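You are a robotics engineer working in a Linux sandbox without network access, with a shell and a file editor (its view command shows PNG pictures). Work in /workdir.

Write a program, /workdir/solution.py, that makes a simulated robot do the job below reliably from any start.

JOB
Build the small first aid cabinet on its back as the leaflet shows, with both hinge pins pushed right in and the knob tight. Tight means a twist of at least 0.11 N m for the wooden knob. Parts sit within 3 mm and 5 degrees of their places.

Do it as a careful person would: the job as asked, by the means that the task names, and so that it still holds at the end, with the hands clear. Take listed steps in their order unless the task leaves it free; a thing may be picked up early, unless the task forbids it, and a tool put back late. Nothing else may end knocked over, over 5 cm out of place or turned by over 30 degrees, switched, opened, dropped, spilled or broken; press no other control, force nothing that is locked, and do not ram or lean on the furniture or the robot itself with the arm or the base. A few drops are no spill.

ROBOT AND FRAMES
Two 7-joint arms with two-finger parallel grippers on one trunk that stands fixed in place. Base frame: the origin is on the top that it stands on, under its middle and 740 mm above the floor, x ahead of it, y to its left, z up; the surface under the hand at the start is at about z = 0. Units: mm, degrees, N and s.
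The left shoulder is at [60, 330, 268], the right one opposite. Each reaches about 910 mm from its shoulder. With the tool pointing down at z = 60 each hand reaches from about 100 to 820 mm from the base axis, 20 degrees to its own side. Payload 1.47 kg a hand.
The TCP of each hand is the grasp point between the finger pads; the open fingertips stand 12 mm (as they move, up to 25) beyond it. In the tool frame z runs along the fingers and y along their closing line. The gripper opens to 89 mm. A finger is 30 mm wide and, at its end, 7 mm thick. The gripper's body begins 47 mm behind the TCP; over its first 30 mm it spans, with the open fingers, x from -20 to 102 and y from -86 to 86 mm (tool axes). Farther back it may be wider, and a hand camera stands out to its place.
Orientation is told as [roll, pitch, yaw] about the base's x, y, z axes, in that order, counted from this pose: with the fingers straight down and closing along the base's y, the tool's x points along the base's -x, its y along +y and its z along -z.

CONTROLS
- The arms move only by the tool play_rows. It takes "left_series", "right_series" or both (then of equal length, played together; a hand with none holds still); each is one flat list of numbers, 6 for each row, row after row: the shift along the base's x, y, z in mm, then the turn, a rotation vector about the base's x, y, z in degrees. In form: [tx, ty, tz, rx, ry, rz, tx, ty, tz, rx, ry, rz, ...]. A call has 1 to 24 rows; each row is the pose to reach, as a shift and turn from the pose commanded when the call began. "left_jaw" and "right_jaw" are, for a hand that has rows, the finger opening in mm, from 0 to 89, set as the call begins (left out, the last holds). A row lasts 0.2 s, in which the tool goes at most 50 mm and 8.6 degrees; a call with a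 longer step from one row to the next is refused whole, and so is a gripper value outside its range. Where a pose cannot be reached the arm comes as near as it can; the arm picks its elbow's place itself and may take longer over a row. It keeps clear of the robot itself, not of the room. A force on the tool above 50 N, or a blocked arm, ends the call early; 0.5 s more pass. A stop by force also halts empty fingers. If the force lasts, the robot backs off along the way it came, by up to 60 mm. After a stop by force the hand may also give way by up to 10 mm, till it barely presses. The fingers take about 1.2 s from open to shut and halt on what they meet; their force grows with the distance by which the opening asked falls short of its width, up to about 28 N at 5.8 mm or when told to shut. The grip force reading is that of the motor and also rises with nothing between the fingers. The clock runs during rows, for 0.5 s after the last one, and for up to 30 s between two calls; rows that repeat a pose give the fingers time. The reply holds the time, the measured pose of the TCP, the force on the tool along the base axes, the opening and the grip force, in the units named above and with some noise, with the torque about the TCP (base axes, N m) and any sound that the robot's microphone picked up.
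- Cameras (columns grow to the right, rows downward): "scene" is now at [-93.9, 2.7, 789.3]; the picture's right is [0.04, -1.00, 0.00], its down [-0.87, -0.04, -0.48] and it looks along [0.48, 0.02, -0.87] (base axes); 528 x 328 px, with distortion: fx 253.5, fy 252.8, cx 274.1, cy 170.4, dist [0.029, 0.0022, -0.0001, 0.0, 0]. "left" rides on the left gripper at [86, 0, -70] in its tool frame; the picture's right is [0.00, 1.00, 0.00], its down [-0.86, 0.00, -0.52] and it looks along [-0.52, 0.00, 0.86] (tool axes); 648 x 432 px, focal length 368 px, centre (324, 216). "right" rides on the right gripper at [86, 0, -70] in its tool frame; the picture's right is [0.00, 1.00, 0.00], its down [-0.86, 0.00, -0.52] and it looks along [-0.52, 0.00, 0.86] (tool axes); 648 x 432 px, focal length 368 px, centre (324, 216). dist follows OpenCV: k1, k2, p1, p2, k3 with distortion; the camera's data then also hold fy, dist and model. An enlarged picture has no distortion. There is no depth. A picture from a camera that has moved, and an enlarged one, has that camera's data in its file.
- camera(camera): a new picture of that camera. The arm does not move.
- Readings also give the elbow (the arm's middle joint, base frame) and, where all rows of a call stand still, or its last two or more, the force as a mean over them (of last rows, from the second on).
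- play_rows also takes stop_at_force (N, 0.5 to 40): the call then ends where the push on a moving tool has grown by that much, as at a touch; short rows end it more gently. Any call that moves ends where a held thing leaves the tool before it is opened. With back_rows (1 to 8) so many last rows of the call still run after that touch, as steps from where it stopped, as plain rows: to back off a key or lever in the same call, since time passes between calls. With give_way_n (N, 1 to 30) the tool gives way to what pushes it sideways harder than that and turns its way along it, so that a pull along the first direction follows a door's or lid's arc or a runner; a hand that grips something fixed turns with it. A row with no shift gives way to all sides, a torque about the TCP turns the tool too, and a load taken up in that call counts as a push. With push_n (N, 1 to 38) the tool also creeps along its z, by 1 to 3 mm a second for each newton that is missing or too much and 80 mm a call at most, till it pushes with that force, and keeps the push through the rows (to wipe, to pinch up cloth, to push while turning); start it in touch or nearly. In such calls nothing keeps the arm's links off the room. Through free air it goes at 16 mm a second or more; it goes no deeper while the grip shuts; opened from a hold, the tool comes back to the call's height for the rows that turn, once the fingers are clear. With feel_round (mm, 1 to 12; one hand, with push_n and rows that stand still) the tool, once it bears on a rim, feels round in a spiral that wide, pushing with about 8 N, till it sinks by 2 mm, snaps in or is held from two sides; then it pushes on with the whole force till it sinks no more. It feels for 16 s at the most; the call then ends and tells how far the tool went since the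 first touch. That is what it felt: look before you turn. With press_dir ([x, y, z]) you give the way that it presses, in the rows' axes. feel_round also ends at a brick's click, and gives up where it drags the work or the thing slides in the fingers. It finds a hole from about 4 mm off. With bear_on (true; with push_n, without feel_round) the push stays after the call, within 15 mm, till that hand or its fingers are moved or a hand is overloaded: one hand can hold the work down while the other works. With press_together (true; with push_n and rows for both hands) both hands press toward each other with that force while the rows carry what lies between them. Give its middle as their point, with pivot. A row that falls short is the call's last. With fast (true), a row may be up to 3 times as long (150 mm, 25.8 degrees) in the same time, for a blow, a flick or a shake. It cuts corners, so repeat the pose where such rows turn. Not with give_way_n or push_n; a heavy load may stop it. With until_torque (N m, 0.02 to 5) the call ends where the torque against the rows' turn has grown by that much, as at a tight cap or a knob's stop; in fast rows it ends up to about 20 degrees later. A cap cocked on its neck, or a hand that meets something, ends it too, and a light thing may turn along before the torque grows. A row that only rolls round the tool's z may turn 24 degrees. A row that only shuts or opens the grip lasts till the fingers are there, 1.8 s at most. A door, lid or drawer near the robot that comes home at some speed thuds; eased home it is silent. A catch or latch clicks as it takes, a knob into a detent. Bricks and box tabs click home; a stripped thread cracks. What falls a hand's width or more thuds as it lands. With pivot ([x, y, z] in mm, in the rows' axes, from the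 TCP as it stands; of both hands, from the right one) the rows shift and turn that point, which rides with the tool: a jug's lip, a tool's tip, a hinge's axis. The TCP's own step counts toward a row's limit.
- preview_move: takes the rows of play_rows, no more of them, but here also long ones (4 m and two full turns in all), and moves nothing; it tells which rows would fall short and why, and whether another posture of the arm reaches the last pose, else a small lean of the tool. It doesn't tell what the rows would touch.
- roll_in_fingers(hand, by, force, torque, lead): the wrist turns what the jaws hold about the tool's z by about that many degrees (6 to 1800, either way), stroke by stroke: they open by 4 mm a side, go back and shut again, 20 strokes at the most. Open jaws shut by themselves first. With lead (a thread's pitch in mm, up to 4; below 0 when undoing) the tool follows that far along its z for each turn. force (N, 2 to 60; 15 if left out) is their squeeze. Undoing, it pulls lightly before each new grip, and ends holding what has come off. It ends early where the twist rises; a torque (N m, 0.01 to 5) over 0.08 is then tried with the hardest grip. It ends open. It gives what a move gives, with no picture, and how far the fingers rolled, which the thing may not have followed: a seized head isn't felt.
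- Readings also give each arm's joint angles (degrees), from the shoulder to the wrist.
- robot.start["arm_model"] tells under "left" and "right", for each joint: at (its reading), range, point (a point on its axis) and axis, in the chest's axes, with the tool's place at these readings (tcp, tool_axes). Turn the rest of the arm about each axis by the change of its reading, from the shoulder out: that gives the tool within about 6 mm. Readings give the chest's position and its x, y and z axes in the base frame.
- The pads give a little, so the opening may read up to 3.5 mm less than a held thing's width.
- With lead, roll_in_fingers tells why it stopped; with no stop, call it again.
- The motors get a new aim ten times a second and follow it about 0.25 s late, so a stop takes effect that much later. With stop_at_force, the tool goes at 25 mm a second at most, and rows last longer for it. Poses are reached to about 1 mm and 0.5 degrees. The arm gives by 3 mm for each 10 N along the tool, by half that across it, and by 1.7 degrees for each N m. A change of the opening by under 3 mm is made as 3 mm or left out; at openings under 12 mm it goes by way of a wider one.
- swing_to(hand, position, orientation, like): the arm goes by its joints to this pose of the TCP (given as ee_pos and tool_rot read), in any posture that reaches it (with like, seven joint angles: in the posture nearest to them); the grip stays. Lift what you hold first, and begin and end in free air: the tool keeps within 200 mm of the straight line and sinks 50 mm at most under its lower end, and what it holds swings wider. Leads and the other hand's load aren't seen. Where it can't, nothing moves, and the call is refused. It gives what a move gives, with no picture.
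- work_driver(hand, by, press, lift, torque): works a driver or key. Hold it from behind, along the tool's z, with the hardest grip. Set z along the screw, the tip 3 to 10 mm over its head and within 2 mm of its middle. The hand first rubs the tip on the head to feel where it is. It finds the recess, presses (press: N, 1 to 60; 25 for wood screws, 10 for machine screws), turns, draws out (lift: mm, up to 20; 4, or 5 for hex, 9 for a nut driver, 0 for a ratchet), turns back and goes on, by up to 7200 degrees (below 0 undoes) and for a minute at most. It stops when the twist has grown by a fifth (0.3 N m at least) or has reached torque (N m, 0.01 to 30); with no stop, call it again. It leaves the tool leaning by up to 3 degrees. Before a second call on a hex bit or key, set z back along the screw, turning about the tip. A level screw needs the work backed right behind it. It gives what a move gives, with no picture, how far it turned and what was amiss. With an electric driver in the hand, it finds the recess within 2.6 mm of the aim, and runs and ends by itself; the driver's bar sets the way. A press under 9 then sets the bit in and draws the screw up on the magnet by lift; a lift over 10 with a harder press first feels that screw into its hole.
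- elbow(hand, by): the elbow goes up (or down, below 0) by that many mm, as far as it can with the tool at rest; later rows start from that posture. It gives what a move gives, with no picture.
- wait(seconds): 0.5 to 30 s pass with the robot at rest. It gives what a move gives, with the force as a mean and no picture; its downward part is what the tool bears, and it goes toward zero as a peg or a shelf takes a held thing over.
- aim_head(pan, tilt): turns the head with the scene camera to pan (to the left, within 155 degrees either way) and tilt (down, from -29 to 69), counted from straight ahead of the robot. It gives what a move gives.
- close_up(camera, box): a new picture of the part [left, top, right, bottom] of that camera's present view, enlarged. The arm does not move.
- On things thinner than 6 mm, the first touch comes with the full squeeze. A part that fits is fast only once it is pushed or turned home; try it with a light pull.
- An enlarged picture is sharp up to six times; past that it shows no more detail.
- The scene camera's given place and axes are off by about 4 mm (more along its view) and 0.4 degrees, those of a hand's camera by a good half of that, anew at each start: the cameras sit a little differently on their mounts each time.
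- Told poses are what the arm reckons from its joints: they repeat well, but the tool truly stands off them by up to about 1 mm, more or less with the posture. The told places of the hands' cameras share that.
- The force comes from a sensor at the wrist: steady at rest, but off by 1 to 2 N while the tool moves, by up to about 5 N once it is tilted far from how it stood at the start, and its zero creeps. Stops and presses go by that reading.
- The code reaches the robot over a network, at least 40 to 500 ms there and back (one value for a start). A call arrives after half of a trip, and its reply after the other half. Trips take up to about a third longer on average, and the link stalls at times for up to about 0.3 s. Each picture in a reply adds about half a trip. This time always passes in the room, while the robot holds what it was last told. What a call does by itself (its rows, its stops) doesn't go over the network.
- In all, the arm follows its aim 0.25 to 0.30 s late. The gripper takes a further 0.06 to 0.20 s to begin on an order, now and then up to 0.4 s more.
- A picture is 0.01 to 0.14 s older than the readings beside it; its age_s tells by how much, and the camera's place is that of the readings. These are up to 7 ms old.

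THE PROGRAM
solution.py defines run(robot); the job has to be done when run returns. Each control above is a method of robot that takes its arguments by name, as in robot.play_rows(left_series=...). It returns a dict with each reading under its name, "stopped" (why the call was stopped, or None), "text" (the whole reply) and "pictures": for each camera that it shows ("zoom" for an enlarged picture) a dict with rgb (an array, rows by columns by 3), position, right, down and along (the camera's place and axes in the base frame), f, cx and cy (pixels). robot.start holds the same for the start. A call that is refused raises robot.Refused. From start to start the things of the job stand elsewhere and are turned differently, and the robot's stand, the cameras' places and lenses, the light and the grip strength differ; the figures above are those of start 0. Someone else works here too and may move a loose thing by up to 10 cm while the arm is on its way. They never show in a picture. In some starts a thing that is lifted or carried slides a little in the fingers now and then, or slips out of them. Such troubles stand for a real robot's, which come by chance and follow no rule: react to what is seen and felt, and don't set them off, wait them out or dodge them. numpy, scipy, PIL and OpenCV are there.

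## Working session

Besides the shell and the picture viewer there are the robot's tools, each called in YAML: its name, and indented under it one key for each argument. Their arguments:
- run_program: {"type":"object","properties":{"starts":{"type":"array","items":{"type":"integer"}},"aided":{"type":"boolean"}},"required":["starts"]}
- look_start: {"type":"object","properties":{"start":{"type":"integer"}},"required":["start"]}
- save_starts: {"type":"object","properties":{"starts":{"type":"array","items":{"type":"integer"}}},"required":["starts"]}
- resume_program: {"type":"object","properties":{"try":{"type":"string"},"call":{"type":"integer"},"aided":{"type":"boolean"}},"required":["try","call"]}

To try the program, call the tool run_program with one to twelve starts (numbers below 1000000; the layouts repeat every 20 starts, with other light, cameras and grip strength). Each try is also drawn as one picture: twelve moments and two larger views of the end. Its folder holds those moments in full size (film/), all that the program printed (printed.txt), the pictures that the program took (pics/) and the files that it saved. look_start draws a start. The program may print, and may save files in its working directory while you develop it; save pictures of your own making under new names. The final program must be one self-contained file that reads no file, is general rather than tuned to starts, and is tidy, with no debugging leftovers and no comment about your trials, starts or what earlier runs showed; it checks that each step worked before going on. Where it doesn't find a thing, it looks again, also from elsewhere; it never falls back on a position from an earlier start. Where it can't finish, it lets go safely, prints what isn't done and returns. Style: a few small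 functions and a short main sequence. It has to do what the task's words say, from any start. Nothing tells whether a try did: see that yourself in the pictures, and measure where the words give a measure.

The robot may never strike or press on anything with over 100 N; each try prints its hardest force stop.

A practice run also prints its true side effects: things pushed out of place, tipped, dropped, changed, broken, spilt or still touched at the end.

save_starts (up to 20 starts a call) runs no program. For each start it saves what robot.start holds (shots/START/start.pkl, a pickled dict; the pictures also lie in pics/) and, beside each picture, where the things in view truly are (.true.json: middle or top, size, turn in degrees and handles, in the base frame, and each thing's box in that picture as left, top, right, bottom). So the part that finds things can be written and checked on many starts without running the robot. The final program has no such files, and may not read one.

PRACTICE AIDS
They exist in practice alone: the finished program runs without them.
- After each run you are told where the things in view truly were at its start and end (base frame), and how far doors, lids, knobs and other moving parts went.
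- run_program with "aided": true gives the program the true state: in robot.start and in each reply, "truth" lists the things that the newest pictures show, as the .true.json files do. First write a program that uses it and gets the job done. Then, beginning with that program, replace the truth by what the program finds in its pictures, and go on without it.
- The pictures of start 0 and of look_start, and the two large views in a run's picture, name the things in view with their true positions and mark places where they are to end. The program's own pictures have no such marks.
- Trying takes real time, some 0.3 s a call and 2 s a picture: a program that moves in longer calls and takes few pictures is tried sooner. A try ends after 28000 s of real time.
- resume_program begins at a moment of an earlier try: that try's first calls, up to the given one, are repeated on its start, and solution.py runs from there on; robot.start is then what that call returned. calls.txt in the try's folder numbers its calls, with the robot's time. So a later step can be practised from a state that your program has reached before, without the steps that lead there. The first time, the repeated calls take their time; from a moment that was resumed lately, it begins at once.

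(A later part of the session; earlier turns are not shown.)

```bash
cd /workdir/dev; cat p3_hands.py; cat p4_job.py
```

```text
# ---------------------------------------------------------------- hands

TRAVEL_HEIGHT = 190


def camera_pose(data):
    T = pose(*data["position"])
    T[:3, :3] = Rotation.from_matrix(np.c_[data["right"], data["down"], data["along"]]).as_matrix()
    return T


def finger_reach(opening):
    """How far the fingertips stand beyond the grasp point."""
    return np.interp(opening, [12, 30, 45, 60, 70, 89], [25.2, 25, 23.8, 21, 18.5, 12])


class Hand:
    """One arm. Its pose has z up along the fingers, y along their closing line, and the camera towards -x."""

    def __init__(self, robot, name):
        self.robot, self.name, self.side = robot, name, 1 if name == "left" else -1
        self.shoulder = np.array([60, 330 * self.side])
        self.reading = robot.start
        self.mount = inv(self.now()) @ camera_pose(robot.start["pictures"][name])
        self.part = self.held = self.taken_at = None  # what it holds, how, and from where

    def read(self, key):
        return np.array(self.reading[f"{self.name}_{key}"])

    def now(self):
        return pose(*self.read("ee_pos"), *self.read("tool_rot")[::-1])

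    def gap(self, goal):
        """The largest of the mm and degrees by which the hand is off a pose."""
        return np.abs(as_step(inv(goal) @ self.now())).max()

    def outward(self, T):
        """The direction from the shoulder to a pose."""
        return np.degrees(np.arctan2(*(T[:2, 3] - self.shoulder)[::-1]))

    def twist(self, T):
        """How far the wrist is from the middle of its range at a pose."""
        return wrap(yaw_of(T) - self.outward(T) - 180)

    def between(self, start, goal, share):
        """A pose on the straight way to a goal, with the wrist turning within its range."""
        first, last = (self.outward(T) + 180 + self.twist(T) for T in (start, goal))
        lean = pose(yaw=-first) @ start
        tilt = as_step(pose(yaw=-last) @ goal @ inv(lean))[3:]
        T = pose(yaw=first + share * (last - first)) @ nudge(np.r_[0, 0, 0, share * tilt]) @ lean
        T[:3, 3] = start[:3, 3] + share * (goal - start)[:3, 3]
        return T

    def line(self, start, goal, stride, turn=7.0):
        half = as_step(inv(start) @ self.between(start, goal, 0.5))
        count = int(2 * max(np.linalg.norm(half[:3]) / stride, np.linalg.norm(half[3:]) / turn)) + 1
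        return [self.between(start, goal, (i + 1) / count) for i in range(count)]

    def route(self, goal):
        """The corners of a way up, over everything on the table, and down to a goal."""
        return [pose(z=max(TRAVEL_HEIGHT - T[2, 3], 0)) @ T for T in (self.now(), goal)] + [goal]

    def series(self, poses):
        now = self.now()
        rows = [np.r_[(T - now)[:3, 3], as_step(T @ inv(now))[3:]] for T in poses]
        return {f"{self.name}_series": np.round(rows, 2).ravel().tolist()}

    def reaches(self, goal, *further):
        corners = [self.now(), *self.route(goal), *further]
        path = [T for a, b in zip(corners, corners[1:]) for T in self.line(a, b, 200, 60)]
        try:
            return "short" not in self.robot.preview_move(**self.series(path))["text"]
        except self.robot.Refused:
            return False

    def play(self, poses, **options):
        """Goes through the poses, a row each; tells whether that was stopped."""
        self.reading = self.robot.play_rows(**self.series(poses), **options)
        if self.part and self.read("grip_width") < self.part.width - 4:
            name, self.part = self.part.name, None
            raise Trouble(f"the {name} slipped out of the fingers")
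        return bool(self.reading["stopped"])

    def move(self, goal, stride=40.0, settle=2):
        """A straight move through free air."""
        path = self.line(self.now(), goal, stride) + [goal] * settle
        for i in range(0, len(path), 22):
            poses = path[i:i + 22]
            if self.play(poses) or self.gap(poses[-1]) > 8:
                raise Trouble(f"the {self.name} hand does not get through")

    def push(self, shift, force, stride=5.0):
        """A slow shift that ends where it meets that force; tells whether it did."""
        goal = pose(*shift) @ self.now()
        stride = max(stride, np.linalg.norm(shift) / 21)
        return self.play(self.line(self.now(), goal, stride) + [goal], stop_at_force=force)

    def peck(self, start, shift, force, stride=1.5):
        """A push from a pose close by. The arm makes no tiny steps, hence the detour."""
        detour = pose(z=4) @ start @ pose(yaw=1.5)
        path = self.line(start, pose(*shift) @ start, stride)
        return self.play([*self.line(self.now(), detour, 40), start, start, *path, path[-1]], stop_at_force=force)

    def shift_load(self, goal, stride=40.0):
        self.move(goal @ inv(self.held), stride)

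    def offset(self, target):
        """Where the load is, along and about the axes of its target."""
        return as_step(inv(target) @ self.now() @ self.held)

    def travel(self, goal):
        for T in self.route(goal):
            if T is goal or self.gap(T) > 2:
                self.move(T, settle=2 * (T is goal))

    def park(self):
        aside = pose(330, 440 * self.side, 300, 90 * self.side)
        if self.gap(aside) > 5:
            self.travel(aside)

    def grip(self, opening):
        self.play([self.now()], **{f"{self.name}_jaw": float(opening)})
        return float(self.read("grip_width"))

    def let_go(self):
        part, self.part = self.part, None
        self.grip(part.width + 8)
        self.move(pose(z=60) @ self.now(), stride=20)

    def look(self):
        half = self.read("grip_width") / 2
        fingers = [block(34, 18, 47, -finger_reach(2 * half) - 2, 0, s * (half + 8)) for s in (-1, 1)]
        links = [block(36, 28, 47, 8, 0, s * (half + 13)) for s in (-1, 1)]
        data = self.robot.camera(camera=self.name)["pictures"][self.name]
        return Picture(data, self.now() @ self.mount, [(self.now(), np.array(fingers + links))])

    def light_across_fingers(self, heights):
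        """Places along the closing line, and at which of them a new picture shows other than the black finger fronts."""
        across, pic = np.arange(-14, 14, 0.05), self.look()
        red = pic.colours(pic.project(apply(self.now(), [[(-15, y, z) for y in across] for z in heights])))[..., 0]
        return across, red > 1.5 * np.percentile(red, 10) + 11

    def viewpoint(self, target, away, yaw, tilt=10.0):
        """The pose from which the camera looks at a point, tilt degrees forward of straight down."""
        T = pose(yaw=yaw * self.side, pitch=31 - tilt)
        T[:3, 3] = target - apply(T @ self.mount, (0, 0, away))
        return T


# ---------------------------------------------------------------- finding things

@dataclass
class Part:
    name: str
    shape: Shape
    area: tuple            # where the search begins, at the height of the waiting part's origin
    sure: float            # the likeness that counts as found
    width: float           # between the fingers
    grasp: tuple           # the grasp point's x and z from the origin, along the hand's axes
    depth: float           # how far it goes into its place
    height: float          # at which it is carried, above the back panel
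    gates: list            # the places over the back panel that its way leads through; it turns at the last
    alike: tuple = (0,)    # turns that leave it the same


LOOSE = 4, 4, 0.3, 0.1, 0.05, 2
LOOKOUTS = [(0, 0, 90), (0, 0, 180), (0, -110, 90), (0, 110, 90), (110, 0, 180), (-80, 0, 135),
            (80, -160, 135), (80, 160, 135), (0, -220, 180), (0, 220, 180)]


def sightings(hand, shape, area, sure, skip=0):
    """Yields the poses at which the shape shows, from one lookout after the other."""
    points = shape.seen_from(np.array([0, 0, 400.0]))[:, :3]
    away = min(280 + np.ptp(points[:, 0]), 420)
    for x, y, yaw in np.roll(LOOKOUTS, -skip, axis=0):
        view = hand.viewpoint(np.add(area, (x, y, 0)), away, yaw)
        if hand.reaches(view):
            hand.travel(view)
            pic = hand.look()
            fits = [max((fit(shape, guess @ pose(yaw=turn), pic, LOOSE) for turn in (0, 180)), key=lambda f: f[1])
                    for guess in search(shape, area[2], pic)]
            yield [level(T) for T, like in sorted(fits, key=lambda f: -f[1])
                   if like > sure and pic.shows(apply(T, points)).mean() > 0.8]


def find(hand, cabinet, part, count, skip):
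    """The pose of a loose part; of several, the one farthest from the cabinet."""
    hand.grip(89)
    found = []
    for poses in sightings(hand, part.shape, part.area, part.sure, skip):
        for T in poses:
            if not cabinet.covers(T[:3, 3] * (1, 1, 0)) and all(distance(T, other[:3, 3]) > 10 for other in found):
                found.append(T)
        if len(found) >= count:
            break
    if not found:
        raise Trouble(f"no {part.name} is to be seen")
    return max(found[:count], key=lambda T: abs(apply(inv(cabinet.pose), T[:3, 3])[1]))


class Cabinet:
    """What is built so far, and the pose of its back panel."""

    def __init__(self):
        self.parts, self.pose = [(PANEL, np.eye(4))], pose(350, 0, 12, -90)

    def covers(self, points, margin=4):
        """Whether any of the points is in or under something that is built."""
        low, high = joined(self.parts).blocks.swapaxes(0, 1)
        p = apply(inv(self.pose), points).reshape(-1, 1, 3)
        return np.any(np.all(p < high + margin, -1) & np.all((p > low - margin)[..., :2], -1))

    def locate(self, hand):
        top = max(place[2, 3] for _, place in self.parts)
        shape = joined([(shape, pose(z=-top) @ place) for shape, place in self.parts])
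        for poses in sightings(hand, shape, self.pose[:3, 3] + (0, 0, top), 0.5):
            if poses:
                turn = 180 * (abs(wrap(yaw_of(poses[0]) - yaw_of(self.pose))) > 90)
                self.pose = poses[0] @ pose(z=-top, yaw=turn)
                return
        raise Trouble("the cabinet is not to be seen")

    def refit(self, hand, pic, spread=(3, 3, 0.2, 0.05, 0.05, 1)):
        """Brings the pose up to date from a close picture; tells how well that shows the cabinet."""
        load = [(hand.now() @ hand.held, hand.part.shape.blocks)] if hand.part else []
        T, like = fit(joined(self.parts), self.pose, pic, spread, load)
        if likeness(joined(self.parts), T, pic, load, np.max) > 0.2:
            self.pose = pose(*T[:2, 3], self.pose[2, 3], yaw_of(T))
        return like


def calibrate(hand, cabinet):
    """Learns how the camera sits on the hand from pictures of the bare back panel."""
    cabinet.locate(hand)
    pics = []
    for x, y, away, yaw, tilt in [(-60, 0, 340, 45, 5), (70, 30, 300, 45, 25), (0, 60, 280, 130, 15),
                                  (-70, 0, 300, 180, 25), (70, -20, 330, 180, 10), (0, -50, 300, 240, 20)]:
        hand.move(hand.viewpoint(apply(cabinet.pose, (x * hand.side, y, 0)), away, yaw, tilt))
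        pics.append(hand.look())
    error, T = fit_mount(PANEL, cabinet.pose, pics)
    if min(likeness(PANEL, T, pic) for pic in pics) < 0.6:
        raise Trouble("the pictures of the back panel disagree")
    hand.mount, cabinet.pose = hand.mount @ error, level(T)
    hand.grip(0)
    hand.move(hand.viewpoint(cabinet.pose[:3, 3], 200, 180))
    across, light = hand.light_across_fingers([-18])
    hand.mount = pose(y=-np.clip(across[~light[0]][[0, -1]].mean(), -3, 3)) @ hand.mount


# ---------------------------------------------------------------- taking and carrying things

def hand_points():
    """Points on the outside of a hand that is ready to grip a rail."""
    heights = np.r_[-25:35:4, 35:43, 60]
    widths = np.interp(heights, [-25, -18, 12, 16, 35, 42, 60], [18, 25, 25, 30, 46, 63, 56])
    flanks = [(x, s * y, z) for x in (-18, 0, 18) for s in (-1, 1) for y, z in zip(widths, heights)]
    return flanks + list(itertools.product(range(-102, 0, 10), range(-40, 41, 10), [45]))


def grasp_at(part, turn):
    return pose(yaw=turn) @ pose(part.grasp[0], 0, part.grasp[1])


def leaning(angle):
    """Leans a hand about the lower of its fingertips, as it grips a rail or a pin."""
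    tip = pose(0, -10 * np.sign(angle), -5)
    return tip @ pose(roll=angle) @ inv(tip)


def way(cabinet, part, T, goal):
    """The corners of a low way: up from T, through the part's gates, round, and on to above the goal."""
    gates, goal = [cabinet.pose @ pose(*gate) for gate in part.gates], cabinet.pose @ goal
    height = max(cabinet.pose[2, 3] + part.height, T[2, 3] + 10)
    return [pose(*spot[:2, 3], height, yaw_of(U)) for U, spots in ((T, [T, *gates]), (goal, [gates[-1], goal])) for spot in spots]


def straddle(hand, part, T, grasp):
    """Lowers the open fingers round a part after a last look; gives the pose at which that showed it."""
    hand.travel(pose(z=65) @ T @ grasp @ pose(-20))
    hand.grip(part.width + 10)
    T, like = fit(part.shape, T, hand.look(), LOOSE)
    if like < 0.35:
        raise Trouble(f"the {part.name} is not where it was seen")
    hand.move(pose(z=55) @ level(T) @ grasp)
    hand.push((0, 0, -55), 6)
    if hand.gap(level(T) @ grasp) > 2.5:
        raise Trouble(f"the fingers met something beside the {part.name}")
    return level(T)


def take(hand, part, T, grasp):
    T = straddle(hand, part, T, grasp)
    if abs(hand.grip(0) - part.width) > 2:
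        hand.grip(part.width + 10)
        raise Trouble(f"the fingers missed the {part.name}")
    held = inv(hand.now()) @ T
    hand.held = pose(held[0, 3], 0, held[2, 3], 180 * round(yaw_of(held) / 180), -np.degrees(np.arcsin(held[2, 0])))
    hand.part, hand.taken_at = part, hand.now() @ hand.held


def slide_of_board(hand):
    """How far a board has slid down in the fingers: the lower it hangs, the narrower it looks between them."""
    heights = np.arange(-14, 12, 2)
    across, light = hand.light_across_fingers(heights)
    between = np.maximum.accumulate(~light, 1) & np.maximum.accumulate(~light[:, ::-1], 1)[:, ::-1]
    spans = np.ptp(across) * np.mean(light & between, 1) / (70 - heights)
    return min(hand.part.width / max(np.percentile(spans, 75), 0.01) - 70 - hand.part.grasp[1], 40)


def carry(hand, corners):
    """Takes the load slowly through the corners, and higher by as much as it is seen to have slid."""
    slid = 0
    for corner in corners:
        for _ in range(12):
            goal = pose(z=slid) @ corner @ inv(hand.held)
            if hand.gap(goal) < 2:
                break
            path = hand.line(hand.now(), goal, 6, 6)[:22]
            hand.play(path + path[-1:], stop_at_force=15 if corner is corners[0] else 4)
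            more = slide_of_board(hand) - slid if hand.part.grasp[1] < 0 else 0
            if more > 5:
                hand.move(pose(z=more) @ hand.now(), stride=6)
                slid += more
        else:
            raise Trouble(f"the {hand.part.name} does not get through")


def fetch(hands, cabinet, part, T, place, aside=np.eye(4)):
    """Brings a part to above and aside of its place, in the manner that turns a wrist least.
    Gives the hand, and the place with the part turned as it is held."""
    turns, rolls = ((0,), (0, 4, -4, 8, -8, 12, -12)) if part.shape is PIN else ((0, 180), (0,))
    for (hand, other), roll in itertools.product((hands, hands[::-1]), rolls):
        other.park()
        ways = [(leaning(roll) @ grasp_at(part, turn), P, way(cabinet, part, T, P @ aside))
                for turn in turns for P in (place @ pose(yaw=same) for same in part.alike)]
        for grasp, P, corners in sorted(ways, key=lambda w: max(abs(hand.twist(U @ w[0])) for U in w[2])):
            if not cabinet.covers(apply(T @ grasp, hand_points())) and hand.reaches(*(U @ grasp for U in [T, *corners])):
                take(hand, part, T, grasp)
                carry(hand, way(cabinet, part, hand.taken_at, P @ aside))
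                return hand, P
    raise Trouble(f"no hand can bring the {part.name}")


def rake(hands, cabinet, part, T):
    """Draws a rail that lies too near the cabinet away from it, with a leaning hand."""
    for angle, hand, turn in itertools.product((6, -6, 12, -12, 17, -17, 21, -21, 25, -25), hands, (0, 180)):
        rim = pose(0, -6 * np.sign(angle), -12)
        grasp = rim @ pose(roll=angle) @ inv(rim) @ pose(z=12 * np.sin(np.radians(abs(angle)))) @ grasp_at(part, turn)
        if not cabinet.covers(apply(T @ grasp, hand_points())) and abs(hand.twist(T @ grasp)) < 140:
            hands[hand is hands[0]].park()
            if hand.reaches(T @ grasp):
                straddle(hand, part, T, grasp)
                hand.push(-50 * np.sign(angle) * T[:3, 1], 6)
                raise Trouble("the rail had to be drawn clear of the cabinet")


def put_back(hand):
    """Sets what the hand holds down where it came from."""
    if hand.part:
        hand.push((0, 0, 70), 15)
        hand.travel(pose(z=45) @ hand.taken_at @ inv(hand.held))
        hand.push((0, 0, -50), 5)
        hand.let_go()


# ---------------------------------------------------------------- putting things in

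def line_up(hand, cabinet, sure=0.5):
    """Brings the cabinet's pose up to date with a look past the load."""
    over = inv(cabinet.pose) @ hand.now()
    for _ in range(2):
        hand.grip(0)
        if cabinet.refit(hand, hand.look()) > sure:
            return
        cabinet.locate(hand)
        hand.travel(cabinet.pose @ over)
    raise Trouble("the cabinet does not show from close by")


def touch_down(hand, rest, force=2):
    """Lowers the load till it rests at a pose; that tells how low it hangs, even if it has slid in the fingers."""
    hand.shift_load(pose(z=max(hand.offset(rest)[2], 12)) @ rest, stride=8)
    if not hand.push((0, 0, -hand.offset(rest)[2] - 6), force, stride=1.8):
        raise Trouble(f"the {hand.part.name} meets nothing")
    hand.held = pose(z=-hand.offset(rest)[2]) @ hand.held


def probe(hand, mouth, tries=25):
    """Pecks at the likeliest spots round a pose till the load sinks; each miss makes its surroundings less likely."""
    spots = np.mgrid[-3:3.1:0.2, -2:2.1:0.2, -0.4:0.41:0.2].reshape(3, -1).T
    odds = np.exp(-0.5 * np.sum((spots / (1.0, 0.6, 0.2)) ** 2, axis=1))
    for _ in range(tries):
        x, y, yaw = spots[odds.argmax()]
        hand.peck(mouth @ pose(x, y, 2.5, yaw) @ inv(hand.held), (0, 0, -7.5), 2)
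        now = hand.offset(mouth)
        if now[2] < -3.5:
            return True
        odds *= 1 - 0.85 * np.exp(-0.5 * np.sum(((spots - now[[0, 1, 5]]) / (0.5, 0.4, 0.3)) ** 2, axis=1))
    return False


def insert(hand, cabinet, place):
    """Lets the load straight down into its place, and presses it home."""
    part = hand.part
    for _ in range(3):
        view = inv(cabinet.pose) @ hand.now()
        line_up(hand, cabinet)
        target = cabinet.pose @ place
        touch_down(hand, target @ pose(0, 4, part.depth))
        if probe(hand, target @ pose(z=part.depth)):
            hand.push((0, 0, -hand.offset(target)[2] - 4), 8)
            if hand.offset(target)[2] < 2:
                return
        hand.push((0, 0, part.depth + 10 - hand.offset(target)[2]), 15)
        hand.move(cabinet.pose @ view, stride=8)
    raise Trouble(f"the {part.name} does not go in")


def check(hand, cabinet, part, place):
    """Lets go, and looks from one side whether the part sits in its place."""
    hand.let_go()
    hand.grip(60)
    hand.move(pose(z=20) @ hand.now() @ pose(y=60 * np.sign(apply(inv(hand.now()), cabinet.pose[:3, 3])[1])))
    pic = hand.look()
    cabinet.parts.append((part.shape, place))
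    cabinet.refit(hand, pic)
    screens = [(cabinet.pose, joined(cabinet.parts).blocks)]
    T, _ = fit(part.shape, cabinet.pose @ place, pic, (1.5, 1.5, 1, 0.05, 0.3, 0.5), screens, reach=2)
    like = likeness(part.shape, T, pic, screens, np.max)


def fit_board(hands, cabinet, part, place, T):
    beside = pose(y=30 * (len(cabinet.parts) < 3))  # a side would hide its own mortises
    hand, place = fetch(hands, cabinet, part, T, place, beside)
    insert(hand, cabinet, place)
    return hand, place


def fit_rail(hands, cabinet, part, place, T):
    if all(cabinet.covers(apply(T @ grasp_at(part, turn), hand_points())) for turn in (0, 180)):
        rake(hands, cabinet, part, T)
    return fit_board(hands, cabinet, part, place, T)


def fit_door(hands, cabinet, part, place, T):
    """With the door ajar and aslant, one knuckle feels for the side's; then the other comes down and the door is laid flat."""
    def hinged(x, lift, ajar=14, slant=0):
        knuckle = pose(121.5, -97, 72)
        return cabinet.pose @ knuckle @ pose(x, roll=ajar) @ pose(z=lift, pitch=slant) @ inv(knuckle) @ place

    hand, _ = fetch(hands, cabinet, part, T, place, pose(y=18))
    line_up(hand, cabinet, sure=0.1)
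    touch_down(hand, cabinet.pose @ place @ pose(y=18), force=5)
    hand.push((0, 0, 15), 15)
    hand.shift_load(hinged(-3.5, 20, slant=3), stride=8)
    if hand.push(-15 * hinged(0, 0)[:3, 2], 3, stride=2.2) or not hand.push(9 * cabinet.pose[:3, 0], 2, stride=1.2):
        raise Trouble("the door's knuckle does not find the side's")
    x = apply(inv(cabinet.pose) @ hand.now() @ hand.held, (121.5, -97, -6))[0] - 121.5
    rows = [*(hinged(x + 0.4, 5, slant=slant) for slant in (2.5, 2, 1.5, 1, 0.5, 0, 0)),
            *(hinged(x - 0.5, lift) for lift in (4, 3, 2, 1)), *(hinged(x - 0.5, 1, ajar) for ajar in range(12, -1, -2))]
    hand.play([U @ inv(hand.held) for U in rows], stop_at_force=8)
    hand.push((0, 0, -4), 4, stride=1.2)
    if hand.offset(cabinet.pose @ place)[2] > 2:
        raise Trouble("the door does not lie flat")
    return hand, place


def fit_pin(hands, cabinet, part, place, T):
    """Pushes a pin through the knuckles in short strokes, watching that the cabinet stays put."""
    hand, _ = fetch(hands, cabinet, part, T, place, pose(-10))
    view = inv(cabinet.pose) @ hand.now() @ hand.held
    for y, z in 1.4 * np.array([(0, 0), (0, 1), (0, -1), (1, 0), (-1, 0), (0, 2), (0, -2), (0, 3), (0, 4), (0, 5)]):
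        line_up(hand, cabinet, sure=0.3)
        out, axis = 43, (cabinet.pose @ place)[:3, 0]
        hand.shift_load(pose(*58 * axis) @ cabinet.pose @ view, stride=8)
        hand.peck(cabinet.pose @ place @ pose(out + 2, y, z) @ inv(hand.held), -2 * axis, 5)
        for _ in range(10):
            stopped = hand.push(-axis * min(15, out + 3), 4, stride=2.2)
            cabinet.refit(hand, hand.look(), (5, 0.02, 0.2, 0.02, 0.02, 0.01))
            before, out = out, hand.offset(cabinet.pose @ place)[0]
            if out < 1 and (stopped or out < -1):
                return hand, place
            if out > before - 1:
                break
        hand.push(axis * (48 - out), 15)
        hand.push((0, 0, view[2, 3] - place[2, 3]), 15)
        hand.shift_load(cabinet.pose @ view, stride=8)
    raise Trouble("the pin does not go in")


def fit_knob(hands, cabinet, part, place, T):
    """Sets the knob on the door's stud and turns it till it is tight."""
    hand, place = fetch(hands, cabinet, part, pose(*T[:3, 3], 90), place @ pose(yaw=100))
    insert(hand, cabinet, pose(z=6) @ place)
    hand.part = None
    for _ in range(6):
        hand.reading = hand.robot.roll_in_fingers(hand=hand.name, by=1800, force=15, torque=0.16, lead=1.0)
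        if hand.reading["stopped"]:
            break
        hand.shift_load(cabinet.pose @ place @ pose(z=hand.offset(cabinet.pose @ place)[2]))
    hand.part = part
    return hand, place


# ---------------------------------------------------------------- the job

STAND = 330, 290
HINGE_PART = Part("hinge side", HINGE_SIDE, (*STAND, 79), 0.88, 12, (0, -16), 11, 104, [(-190, -SIDE_Y), (0, -SIDE_Y)])
PLAIN_PART = Part("plain side", PLAIN_SIDE, (*STAND, 79), 0.88, 12, (0, -16), 11, 104, [(0, -SIDE_Y)])
END_PART = Part("end board", END_BOARD, (*STAND, 79), 0.8, 12, (0, -16), 66, 147, [(-140, 0)], (0, 180))
SHELF_PART = Part("shelf", SHELF, (*STAND, 71), 0.8, 12, (0, -14), 66, 139, [(-140, 0)])
DIVIDER_PART = Part("divider", DIVIDER, (320, -470, 55), 0.68, 9, (0, -10), 58, 131, [(140, 0)], (0, 180))
RAIL_PART = Part("rail", RAIL, (190, -20, 12), 0.8, 12, (0, 14.5), 12, 92, [(0, 0)], (0, 180))
DOOR_PART = Part("door", DOOR, (360, -280, 30), 0.75, 66, (0, 19), 12, 104, [(0, 18)])
PIN_PART = Part("hinge pin", PIN, (240, -450, 13), 0.68, 12, (18, 20), 39, 106, [(110, -70)])
KNOB_PART = Part("knob", KNOB, (480, -420, 30), 0.78, 30, (0, 9), 6, 136, [(0, 70.5)])

# In the leaflet's order: the hand that looks for the part, how it goes in, the part, and its place.
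STEPS = [("left", fit_board, PLAIN_PART, pose(0, SIDE_Y, 66, 180)),
         ("left", fit_board, HINGE_PART, pose(0, -SIDE_Y, 66)),
         *(("left", fit_board, END_PART, pose(x, 0, 66, 90)) for x in END_X[::-1]),
         *(("left", fit_board, SHELF_PART, pose(x, 0, 58, 90 * np.sign(x))) for x in SHELF_X),
         ("right", fit_board, DIVIDER_PART, pose(0, 0, 50)),
         *(("right", fit_rail, RAIL_PART, pose(x, 0, 66, 90)) for x in RAIL_X),
         ("right", fit_door, DOOR_PART, pose(0, 0, 78)),
         ("right", fit_pin, PIN_PART, pose(140, -97, 72)),
         ("right", fit_pin, PIN_PART, pose(-140, -97, 72, 180)),
         ("right", fit_knob, KNOB_PART, pose(0, 70.5, 108))]


def persist(hands, action, attempts=8):
    """Tries an action again, with empty hands, as long as it meets trouble."""
    for attempt in range(attempts):
        try:
            for hand in hands:
                put_back(hand)
                hand.travel(hand.route(hand.now())[0])
            hands[1].park()
            return action(attempt)
        except (Trouble, hands[0].robot.Refused) as trouble:
            last = trouble
    raise Trouble(last)


def add(hands, cabinet, step, count, attempt):
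    _, put_in, part, place = step
    hand, place = put_in(hands, cabinet, part, place, find(hands[0], cabinet, part, count, attempt))
    check(hand, cabinet, part, place)


def run(robot):
    left, right = Hand(robot, "left"), Hand(robot, "right")
    pairs = {"left": (left, right), "right": (right, left)}
    cabinet, to_do = Cabinet(), list(STEPS)
    try:
        for hands in ((right, left), (left, right)):
            persist(hands, lambda attempt: calibrate(hands[0], cabinet))
        while to_do:
            hands, count = pairs[to_do[0][0]], sum(step[2] is to_do[0][2] for step in to_do)
            persist(hands, lambda attempt: add(hands, cabinet, to_do[0], count, attempt))
            del to_do[0]
    except Trouble as trouble:
        print(f"Stopped: {trouble}. Not done: {', '.join(step[2].name for step in to_do)}.")
    try:
        persist((right, left), lambda attempt: right.park())
    except Trouble as trouble:
        print(f"The hands are not put aside: {trouble}.")
```

```bash
cd /workdir/dev; cat devtools.py; cat mk.sh; cat ed.py; cat x3.py; cat rv.py; cat lg; cat v.py; ls
```

```text
# ---- dev only
import pickle as _pk, functools as _ft, time as _time
np.set_printoptions(precision=2,suppress=True,linewidth=200)
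PICS=[]; FITS=[]; _LOG=open('log.txt','w'); _T=[0]
def log(*a): print(f'{_T[0]:7.1f}',*a,file=_LOG); _LOG.flush()
def say(*a): log(*a); print(f'{_T[0]:.0f}',*a)
def xyy(T): return np.r_[T[:3,3],Rotation.from_matrix(T[:3,:3]).as_euler('xyz',degrees=True)]
def from_xyy(v): return pose(*v[:3],v[5],v[4],v[3])
def _name(shape): return next((k for k,v in globals().items() if v is shape),'joined')
_look=Hand.look
def _lk(self,*a,**k):
    rb=self.robot; got={}
    class R:
        def camera(s,**k): got.update(rb.camera(**k)); return got
    self.robot=R()
    try: p=_look(self,*a,**k)
    finally: self.robot=rb
    t=got.get('truth'); t=t['things'] if isinstance(t,dict) else t
    PICS.append(dict(jpg=cv2.imencode('.png',p.rgb.astype(np.uint8))[1] if 0 else None,f=p.f,cx=p.centre[0]+.5,cy=p.centre[1]+.5,camera=p.camera.copy(),screens=p.screens,hand=self.name,tool=self.now(),t=self.reading['t'],truth=t,
        held=self.held if self.part else None,part=self.part and self.part.name))
    p.n=len(PICS)-1; log('PIC',p.n,self.name,xyy(self.now()))
    if self.part and t:
        H=self.now()@self.held; b=self.part.shape.blocks; lo,hi=b[:,0].min(0),b[:,1].max(0)
        c=[x for x in t if self.part.name.split()[-1] in x['name']]
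        if c:
            x=min(c,key=lambda x:np.linalg.norm(x['centre']-H[:3,3]))
            log('  INHAND',self.part.name,p.n,apply(inv(H),x['centre']).round(1),'tilt',x['tilt'])
    return p
Hand.look=_lk
_fit=fit
def fit(shape,guess,pic,spread,screens=(),reach=4.0):
    T,like=_fit(shape,guess,pic,spread,screens,reach)
    import sys; who=sys._getframe(1).f_code.co_name
    if who[0]!='<':
        log('  FIT',who,_name(shape),'pic',pic.n,'moved',as_step(inv(guess)@T),f'like {like:.2f}','->',xyy(T))
        FITS.append(dict(who=who,shape=_name(shape),n=pic.n,guess=guess,T=T,like=like,spread=spread,screens=screens,reach=reach,built=len(_CAB[0].parts)))
    elif like>.55: log('     cand',_name(shape),pic.n,f'{like:.2f}',xyy(T)[[0,1,5]])
    return T,like
_play=Hand.play
def _pl(self,poses,**o):
    jaw=None
    try: return _play(self,poses,**o)
    finally:
        _T[0]=self.reading['t']; _N[0]+=1
        extra=[l for l in self.reading['text'].split('\n') if l and not l.startswith(('left_','right_','chest','head ','t:','stopped','truth')) and 'joints allow' not in l]
        log(f"{self.name[0]} n={len(poses)}",'' if jaw is None else f'jaw={jaw}',o or '','goal',xyy(poses[-1]),'err',as_step(inv(poses[-1])@self.now()),'F',self.read('contact_force'),'M',self.read('ft_torque'),'w',self.read('grip_width'),'q7',self.read('joint angles')[6],(self.reading['stopped'] or '')[:150],*[e[:200] for e in extra])
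Hand.play=_pl; _N=[0]; _CAB=[]
_ci=Cabinet.__init__
def _cin(self): _ci(self); _CAB.append(self)
Cabinet.__init__=_cin
def _tinit(self,*a): Exception.__init__(self,*a); say('TROUBLE',*a)
Trouble.__init__=_tinit
_reaches=Hand.reaches
def _rc(self,goal,*f):
    r=_reaches(self,goal,*f)
    if not r: log('  no reach',self.name,xyy(goal))
    return r
Hand.reaches=_rc
def _traced(f):
    @_ft.wraps(f)
    def g(*a,**k):
        log('>>',f.__name__,*[x.name for x in a if isinstance(x,(Part,Hand))]); return f(*a,**k)
    return g
for _n in 'find calibrate take insert check rake put_back'.replace(' put_back','').split(): globals()[_n]=_traced(globals()[_n])
_lik=likeness
def likeness(shape,T,pic,screens=(),pick=np.min):
    r=_lik(shape,T,pic,screens,pick)
    if pick is np.max and _name(shape)!='joined': log('  LIKE',_name(shape),pic.n,f'{r:.2f}')
    return r
_fm=fit_mount
def fit_mount(*a):
    e,T=_fm(*a); log('MOUNT',as_step(e),xyy(T)); return e,T
_offset=Hand.offset
def _of(hand,target):
    r=_offset(hand,target); import sys; log('  offset',hand.part and hand.part.name,r,sys._getframe(1).f_code.co_name); return r
Hand.offset=_of
_ds=Hand.light_across_fingers
def _dsp(hand,z):
    a,l=_ds(hand,z)
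    if len(z)==1: r=a[~l[0]][[0,-1]]; log('TIPS',hand.name,r,r.mean().round(2))
    return a,l
Hand.light_across_fingers=_dsp
_ns=slide_of_board
def slide_of_board(hand):
    r=_ns(hand); log('SLID' if r>5 else '  slide',hand.part.name,round(r,1)); return r
_pr=probe
def probe(hand,mouth,*a):
    n=_N[0]; r=_pr(hand,mouth,*a); log('PROBE',hand.name,hand.part.name,r,_N[0]-n,_offset(hand,mouth)[[0,1,5]]); return r
_run=run
def run(robot):
    _roll=robot.roll_in_fingers
    class Proxy:
        def __getattr__(s,k): return getattr(robot,k)
        def preview_move(s,**k):
            r=robot.preview_move(**k)
            if 'short' in r['text']: log('  PREVIEW',len(list(k.values())[0])//6,r['text'].replace('\n',' ')[:330])
            return r
        def roll_in_fingers(s,**k):
            r=_roll(**k); _T[0]=r['t']; log('ROLL',r['stopped'],r['right_ee_pos'],r['right_grip_width'],[l for l in r['text'].split('\n') if 'roll' in l]); return r
    try: _run(Proxy())
    except Exception as e:
        import traceback; log(traceback.format_exc()); print('CRASH',repr(e))
    finally: _pk.dump(dict(pics=PICS,fits=FITS,parts=[(_name(s),p) for s,p in _CAB[0].parts]),open('dump.pkl','wb')); print('end',_T[0],len(PICS),'pics')
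#!/bin/bash
# mk.sh [extra files]: builds solution.py
cd /workdir/dev; cat p[0-9]_*.py "$@" > ../solution.py; python3 -m py_compile ../solution.py && rm -rf ../__pycache__
def edit(fn,*pairs):
    s=open(fn).read()
    for a,b in zip(pairs[::2],pairs[1::2]):
        assert s.count(a)==1,(s.count(a),a)
        s=s.replace(a,b)
    open(fn,'w').write(s)
def redef(fn,name,new):
    """replace a top-level def or a method"""
    import re
    s=open(fn).read(); m=re.search(r'^( *)def '+name+r'\(',s,re.M); ind=m[1]
    e=re.search(r'\n\n+(?= {0,%d}\S)'%len(ind),s[m.start():]); end=m.start()+e.start() if e else len(s.rstrip('\n'))
    s=s[:m.start()]+new.strip('\n')+s[end:] if new.strip() else s[:m.start()]+s[end:].lstrip('\n')
    open(fn,'w').write(s)

def run(robot):
    np.set_printoptions(precision=2,suppress=True,linewidth=200)
    h=Hand.__new__(Hand); h.robot=robot; h.name='left'; h.side=1; h.shoulder=np.array([60,330]); h.reading=robot.start; h.part=None
    G=pose(471.93,37.34,73.5,88.72,0.3); out=open('log.txt','w')
    for F in (2,3,4.5):
      for x,y in [(0,0),(1.5,0),(-1.5,0),(0,1.5),(0,-1.5),(1.5,1.5),(-1.5,-1.5)]:
        h.move(G@pose(x,y,2)); t0=h.reading['t']
        h.play([h.now()]*2,push_n=F,feel_round=3)
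        d=as_step(inv(G)@h.now())
        print(F,(x,y),round(h.reading['t']-t0,1),d,h.read('contact_force'),(h.reading['stopped'] or '')[30:70],[l[-22:] for l in h.reading['text'].split('\n') if 'first touch' in l],file=out)
        if d[2]<-6: G=G@pose(d[0],d[1],0)
        h.push((0,0,G[2,3]+3-h.now()[2,3]),10)
        r=robot.camera(camera='left'); t=r['truth']; t=t['things'] if isinstance(t,dict) else t
        print('        ',[(x['centre'],x['yaw']) for x in t if 'back' in x['name'] or 'plain' in x['name']],h.now()[:3,3],file=out)
from off import *
def loadr(run,start=None):
    r=glob.glob(f'{HERE}/../runs/{run:03d}_start{"*" if start is None else start}')[0]; D=pickle.load(open(r+'/dump.pkl','rb'))
    files=sorted((f for f in glob.glob(r+'/pics/*.png') if not os.path.basename(f).startswith('000_')),key=lambda f:int(os.path.basename(f).split('_')[0]))
    files=files[len(files)-len(D['pics']):]
    class L:
        def __getitem__(s,i):
            d=dict(D['pics'][i]); d['rgb']=np.array(Image.open(files[i]).convert('RGB'))
            p=Picture(d,d['camera'],d['screens']); p.__dict__.update({k:d[k] for k in ('tool','hand','t','truth','held','part')}); p.n=i; return p
        def __len__(s): return len(files)
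    return L(),D
def shape_of(D,f):
    return joined([(globals()[s],p) for s,p in D['parts'][:f['built']]]) if f['shape']=='joined' else globals()[f['shape']]
def show(run,start,ns,cols=3,k=1.5,out='a'):
    P,D=loadr(run,start); ims=[]
    for n in ns:
        p=P[n]; im=Image.fromarray(p.rgb.astype(np.uint8)).resize((int(648*k),int(432*k)),Image.BICUBIC)
        for f in D['fits']:
            if f['n']==n: im=overlay(p,shape_of(D,f),f['T'],f['screens'],k=k,im=im)
        ImageDraw.Draw(im).text((5,5),str(n),fill='yellow'); ims.append(im)
    mont(ims,cols,out)
if __name__=='__main__':
    ns=[int(x) for x in sys.argv[3].split(',')]
    show(int(sys.argv[1]),sys.argv[2],ns,2 if len(ns)<5 else 3,1.4 if len(ns)<5 else 1)
#!/bin/bash
# lg run start t0 t1 [pattern]
awk -v a=$3 -v b=$4 '$1>=a && $1<=b' /workdir/runs/$(printf %03d $1)_start$2/log.txt | sed 's/  */ /g; s/\[ /[/g; s/ \]/]/g; s/stopped in row \([0-9]*\) ([a-z]* hand): the force on the tool changed/STOP\1/; s/{.stop_at_force.: \([0-9.]*\)}/touch=\1/' | grep -E "${5:-.}" | cut -c1-${W:-210}
from rv import *
# v.py run:start:n ... [k]
ims=[]; k=float(os.environ.get('K',1))
for a in sys.argv[1:]:
    run,s,n=a.split(':'); P,D=loadr(int(run),s); n=int(n); p=P[n]
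    im=Image.fromarray(p.rgb.astype(np.uint8)).resize((int(648*k),int(432*k)),Image.BICUBIC)
    if not os.environ.get('RAW'):
      for f in D['fits']:
        if f['n']==n: im=overlay(p,shape_of(D,f),f['T'],f['screens'],k=k,im=im)
    ImageDraw.Draw(im).text((5,5),a,fill='yellow'); ims.append(im)
mont(ims,int(os.environ.get('C',3)))
bias.py
devtools.py
ed.py
fc.py
fz.py
h1.py
ih.py
kin.py
lg
mk.sh
mont.py
off.py
old
p0_head.py
p1_shapes.py
p2_vision.py
p3_hands.py
p4_job.py
pk.py
rv.py
s0.py
s1.py
sg.py
spread.py
stop_door.py
tilt.py
v.py
x1.py
x2.py
x3.py
z1.py
z2.py
```

```bash
cd /workdir/dev; cat kin.py | head -60; cat off.py | head -60; ls ../runs | tail -12; ls ../runs/028_start17; cat ../runs/028_start17/printed.txt | head -40
```

```text
from off import *
from scipy.optimize import least_squares
S=pickle.load(open('../shots/0/start.pkl','rb'))
def fk(name,q):
    m=S['arm_model'][name]; T=np.eye(4); pts=[]
    for a,p,ax,v in zip(m['at'],m['point'],m['axis'],q):
        pts.append(apply(T,p)+[0,0,268])
        R=np.eye(4); R[:3,:3]=Rotation.from_rotvec(unit(np.array(ax))*(v-a),degrees=True).as_matrix()
        T=T@pose(*p)@R@pose(*-np.array(p))
    E=pose(*m['tcp']); E[:3,:3]=np.array(m['tool_axes']).T@np.diag([-1,1,-1])
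    return pose(z=268)@T@E,pts
def ik(name,G,q0,fix=None):
    lo,hi=np.array(S['arm_model'][name]['range']).T
    def f(q):
        e=as_step(inv(G)@fk(name,q)[0])*[1,1,1,3,3,3]
        return np.r_[e,(q[2]-fix)*.3]
    r=least_squares(f,np.clip(q0,lo+1,hi-1),bounds=(lo,hi)); return r.x,np.abs(r.fun[:6]).max()
if __name__=='__main__':
    for G in [pose(179,-424,33,-111),pose(126,-178,26.5,-87),pose(177,-466,33,-95),pose(130,-498,33,-125)]:
        print(xyy(G))
        az=np.degrees(np.arctan2(G[1,3]+330,G[0,3]-60))
        for q3 in (-120,-90,-70,-50,-30,0,30,50,70,90,120):
            q,e=ik('right',G,[az-q3,-70,q3,170,q3,90,-60],q3); print('  ',q3,q.round(),round(e,1),fk('right',q)[1][3].round())
import sys,pickle,glob,json
import numpy as np
from PIL import Image, ImageDraw
import os
HERE=os.path.dirname(os.path.abspath(__file__))
for f in sorted(glob.glob(HERE+'/p[0-9]_*.py')): exec(compile(open(f).read(),f,'exec'))
np.set_printoptions(precision=2,suppress=True,linewidth=170)
def campose(d):
    T=np.eye(4); M=np.c_[d['right'],d['down'],d['along']]; T[:3,:3]=Rotation.from_matrix(M).as_matrix(); T[:3,3]=d['position']; return T
def overlay(pic,shape,T,screens=(),k=2,im=None):
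    if im is None: im=Image.fromarray(pic.rgb.astype(np.uint8)).resize((pic.rgb.shape[1]*k,pic.rgb.shape[0]*k),Image.BICUBIC)
    d=ImageDraw.Draw(im)
    P,n,o,c=match_edges(pic,shape,T,.5,screens)
    if len(P):
        for (u,v),oo,cc in zip((pic.project(P)+.5)*k,o,c):
            d.ellipse([u-1.5,v-1.5,u+1.5,v+1.5],fill='cyan' if abs(oo)<1 and cc>8 else 'red')
    return im
def xyy(T): return np.r_[T[:3,3],Rotation.from_matrix(T[:3,:3]).as_euler('xyz',degrees=True)]
def load(run):
    r=glob.glob(f'{HERE}/../runs/{run:03d}_*')[0]; D=pickle.load(open(r+'/dump.pkl','rb'))
    out=[]
    for d in D['pics']:
        p=Picture(d,d['camera'],d['screens']); p.tool=d['tool']; p.hand=d['hand']; p.t=d['t']; out.append(p)
    return out,D
def mont(ims,n,out='a'):
    ims=[Image.fromarray(i.rgb.astype(np.uint8)) if isinstance(i,Picture) else i for i in ims]
    w=max(i.width for i in ims); h=max(i.height for i in ims)
    M=Image.new('RGB',(w*n,h*((len(ims)+n-1)//n)))
    for k,i in enumerate(ims): M.paste(i,(w*(k%n),h*(k//n)))
    M.save(f'{HERE}/../pics/{out}.png')
029_start19
029_start4
029_start6
029_start9
030_start0
030_start1
030_start11
030_start17
030_start19
030_start4
030_start6
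030_start9
calls.txt
dump.pkl
film
film.png
log.txt
pics
printed.txt
solution.py
128 TROUBLE the plain side meets nothing
435 TROUBLE the end board meets nothing
497 TROUBLE the end board meets nothing
562 TROUBLE the end board meets nothing
1294 TROUBLE the fingers met something beside the hinge pin
1400 TROUBLE the cabinet does not show from close by
1491 TROUBLE no hand can bring the hinge pin
end 1808.0 185 pics
```

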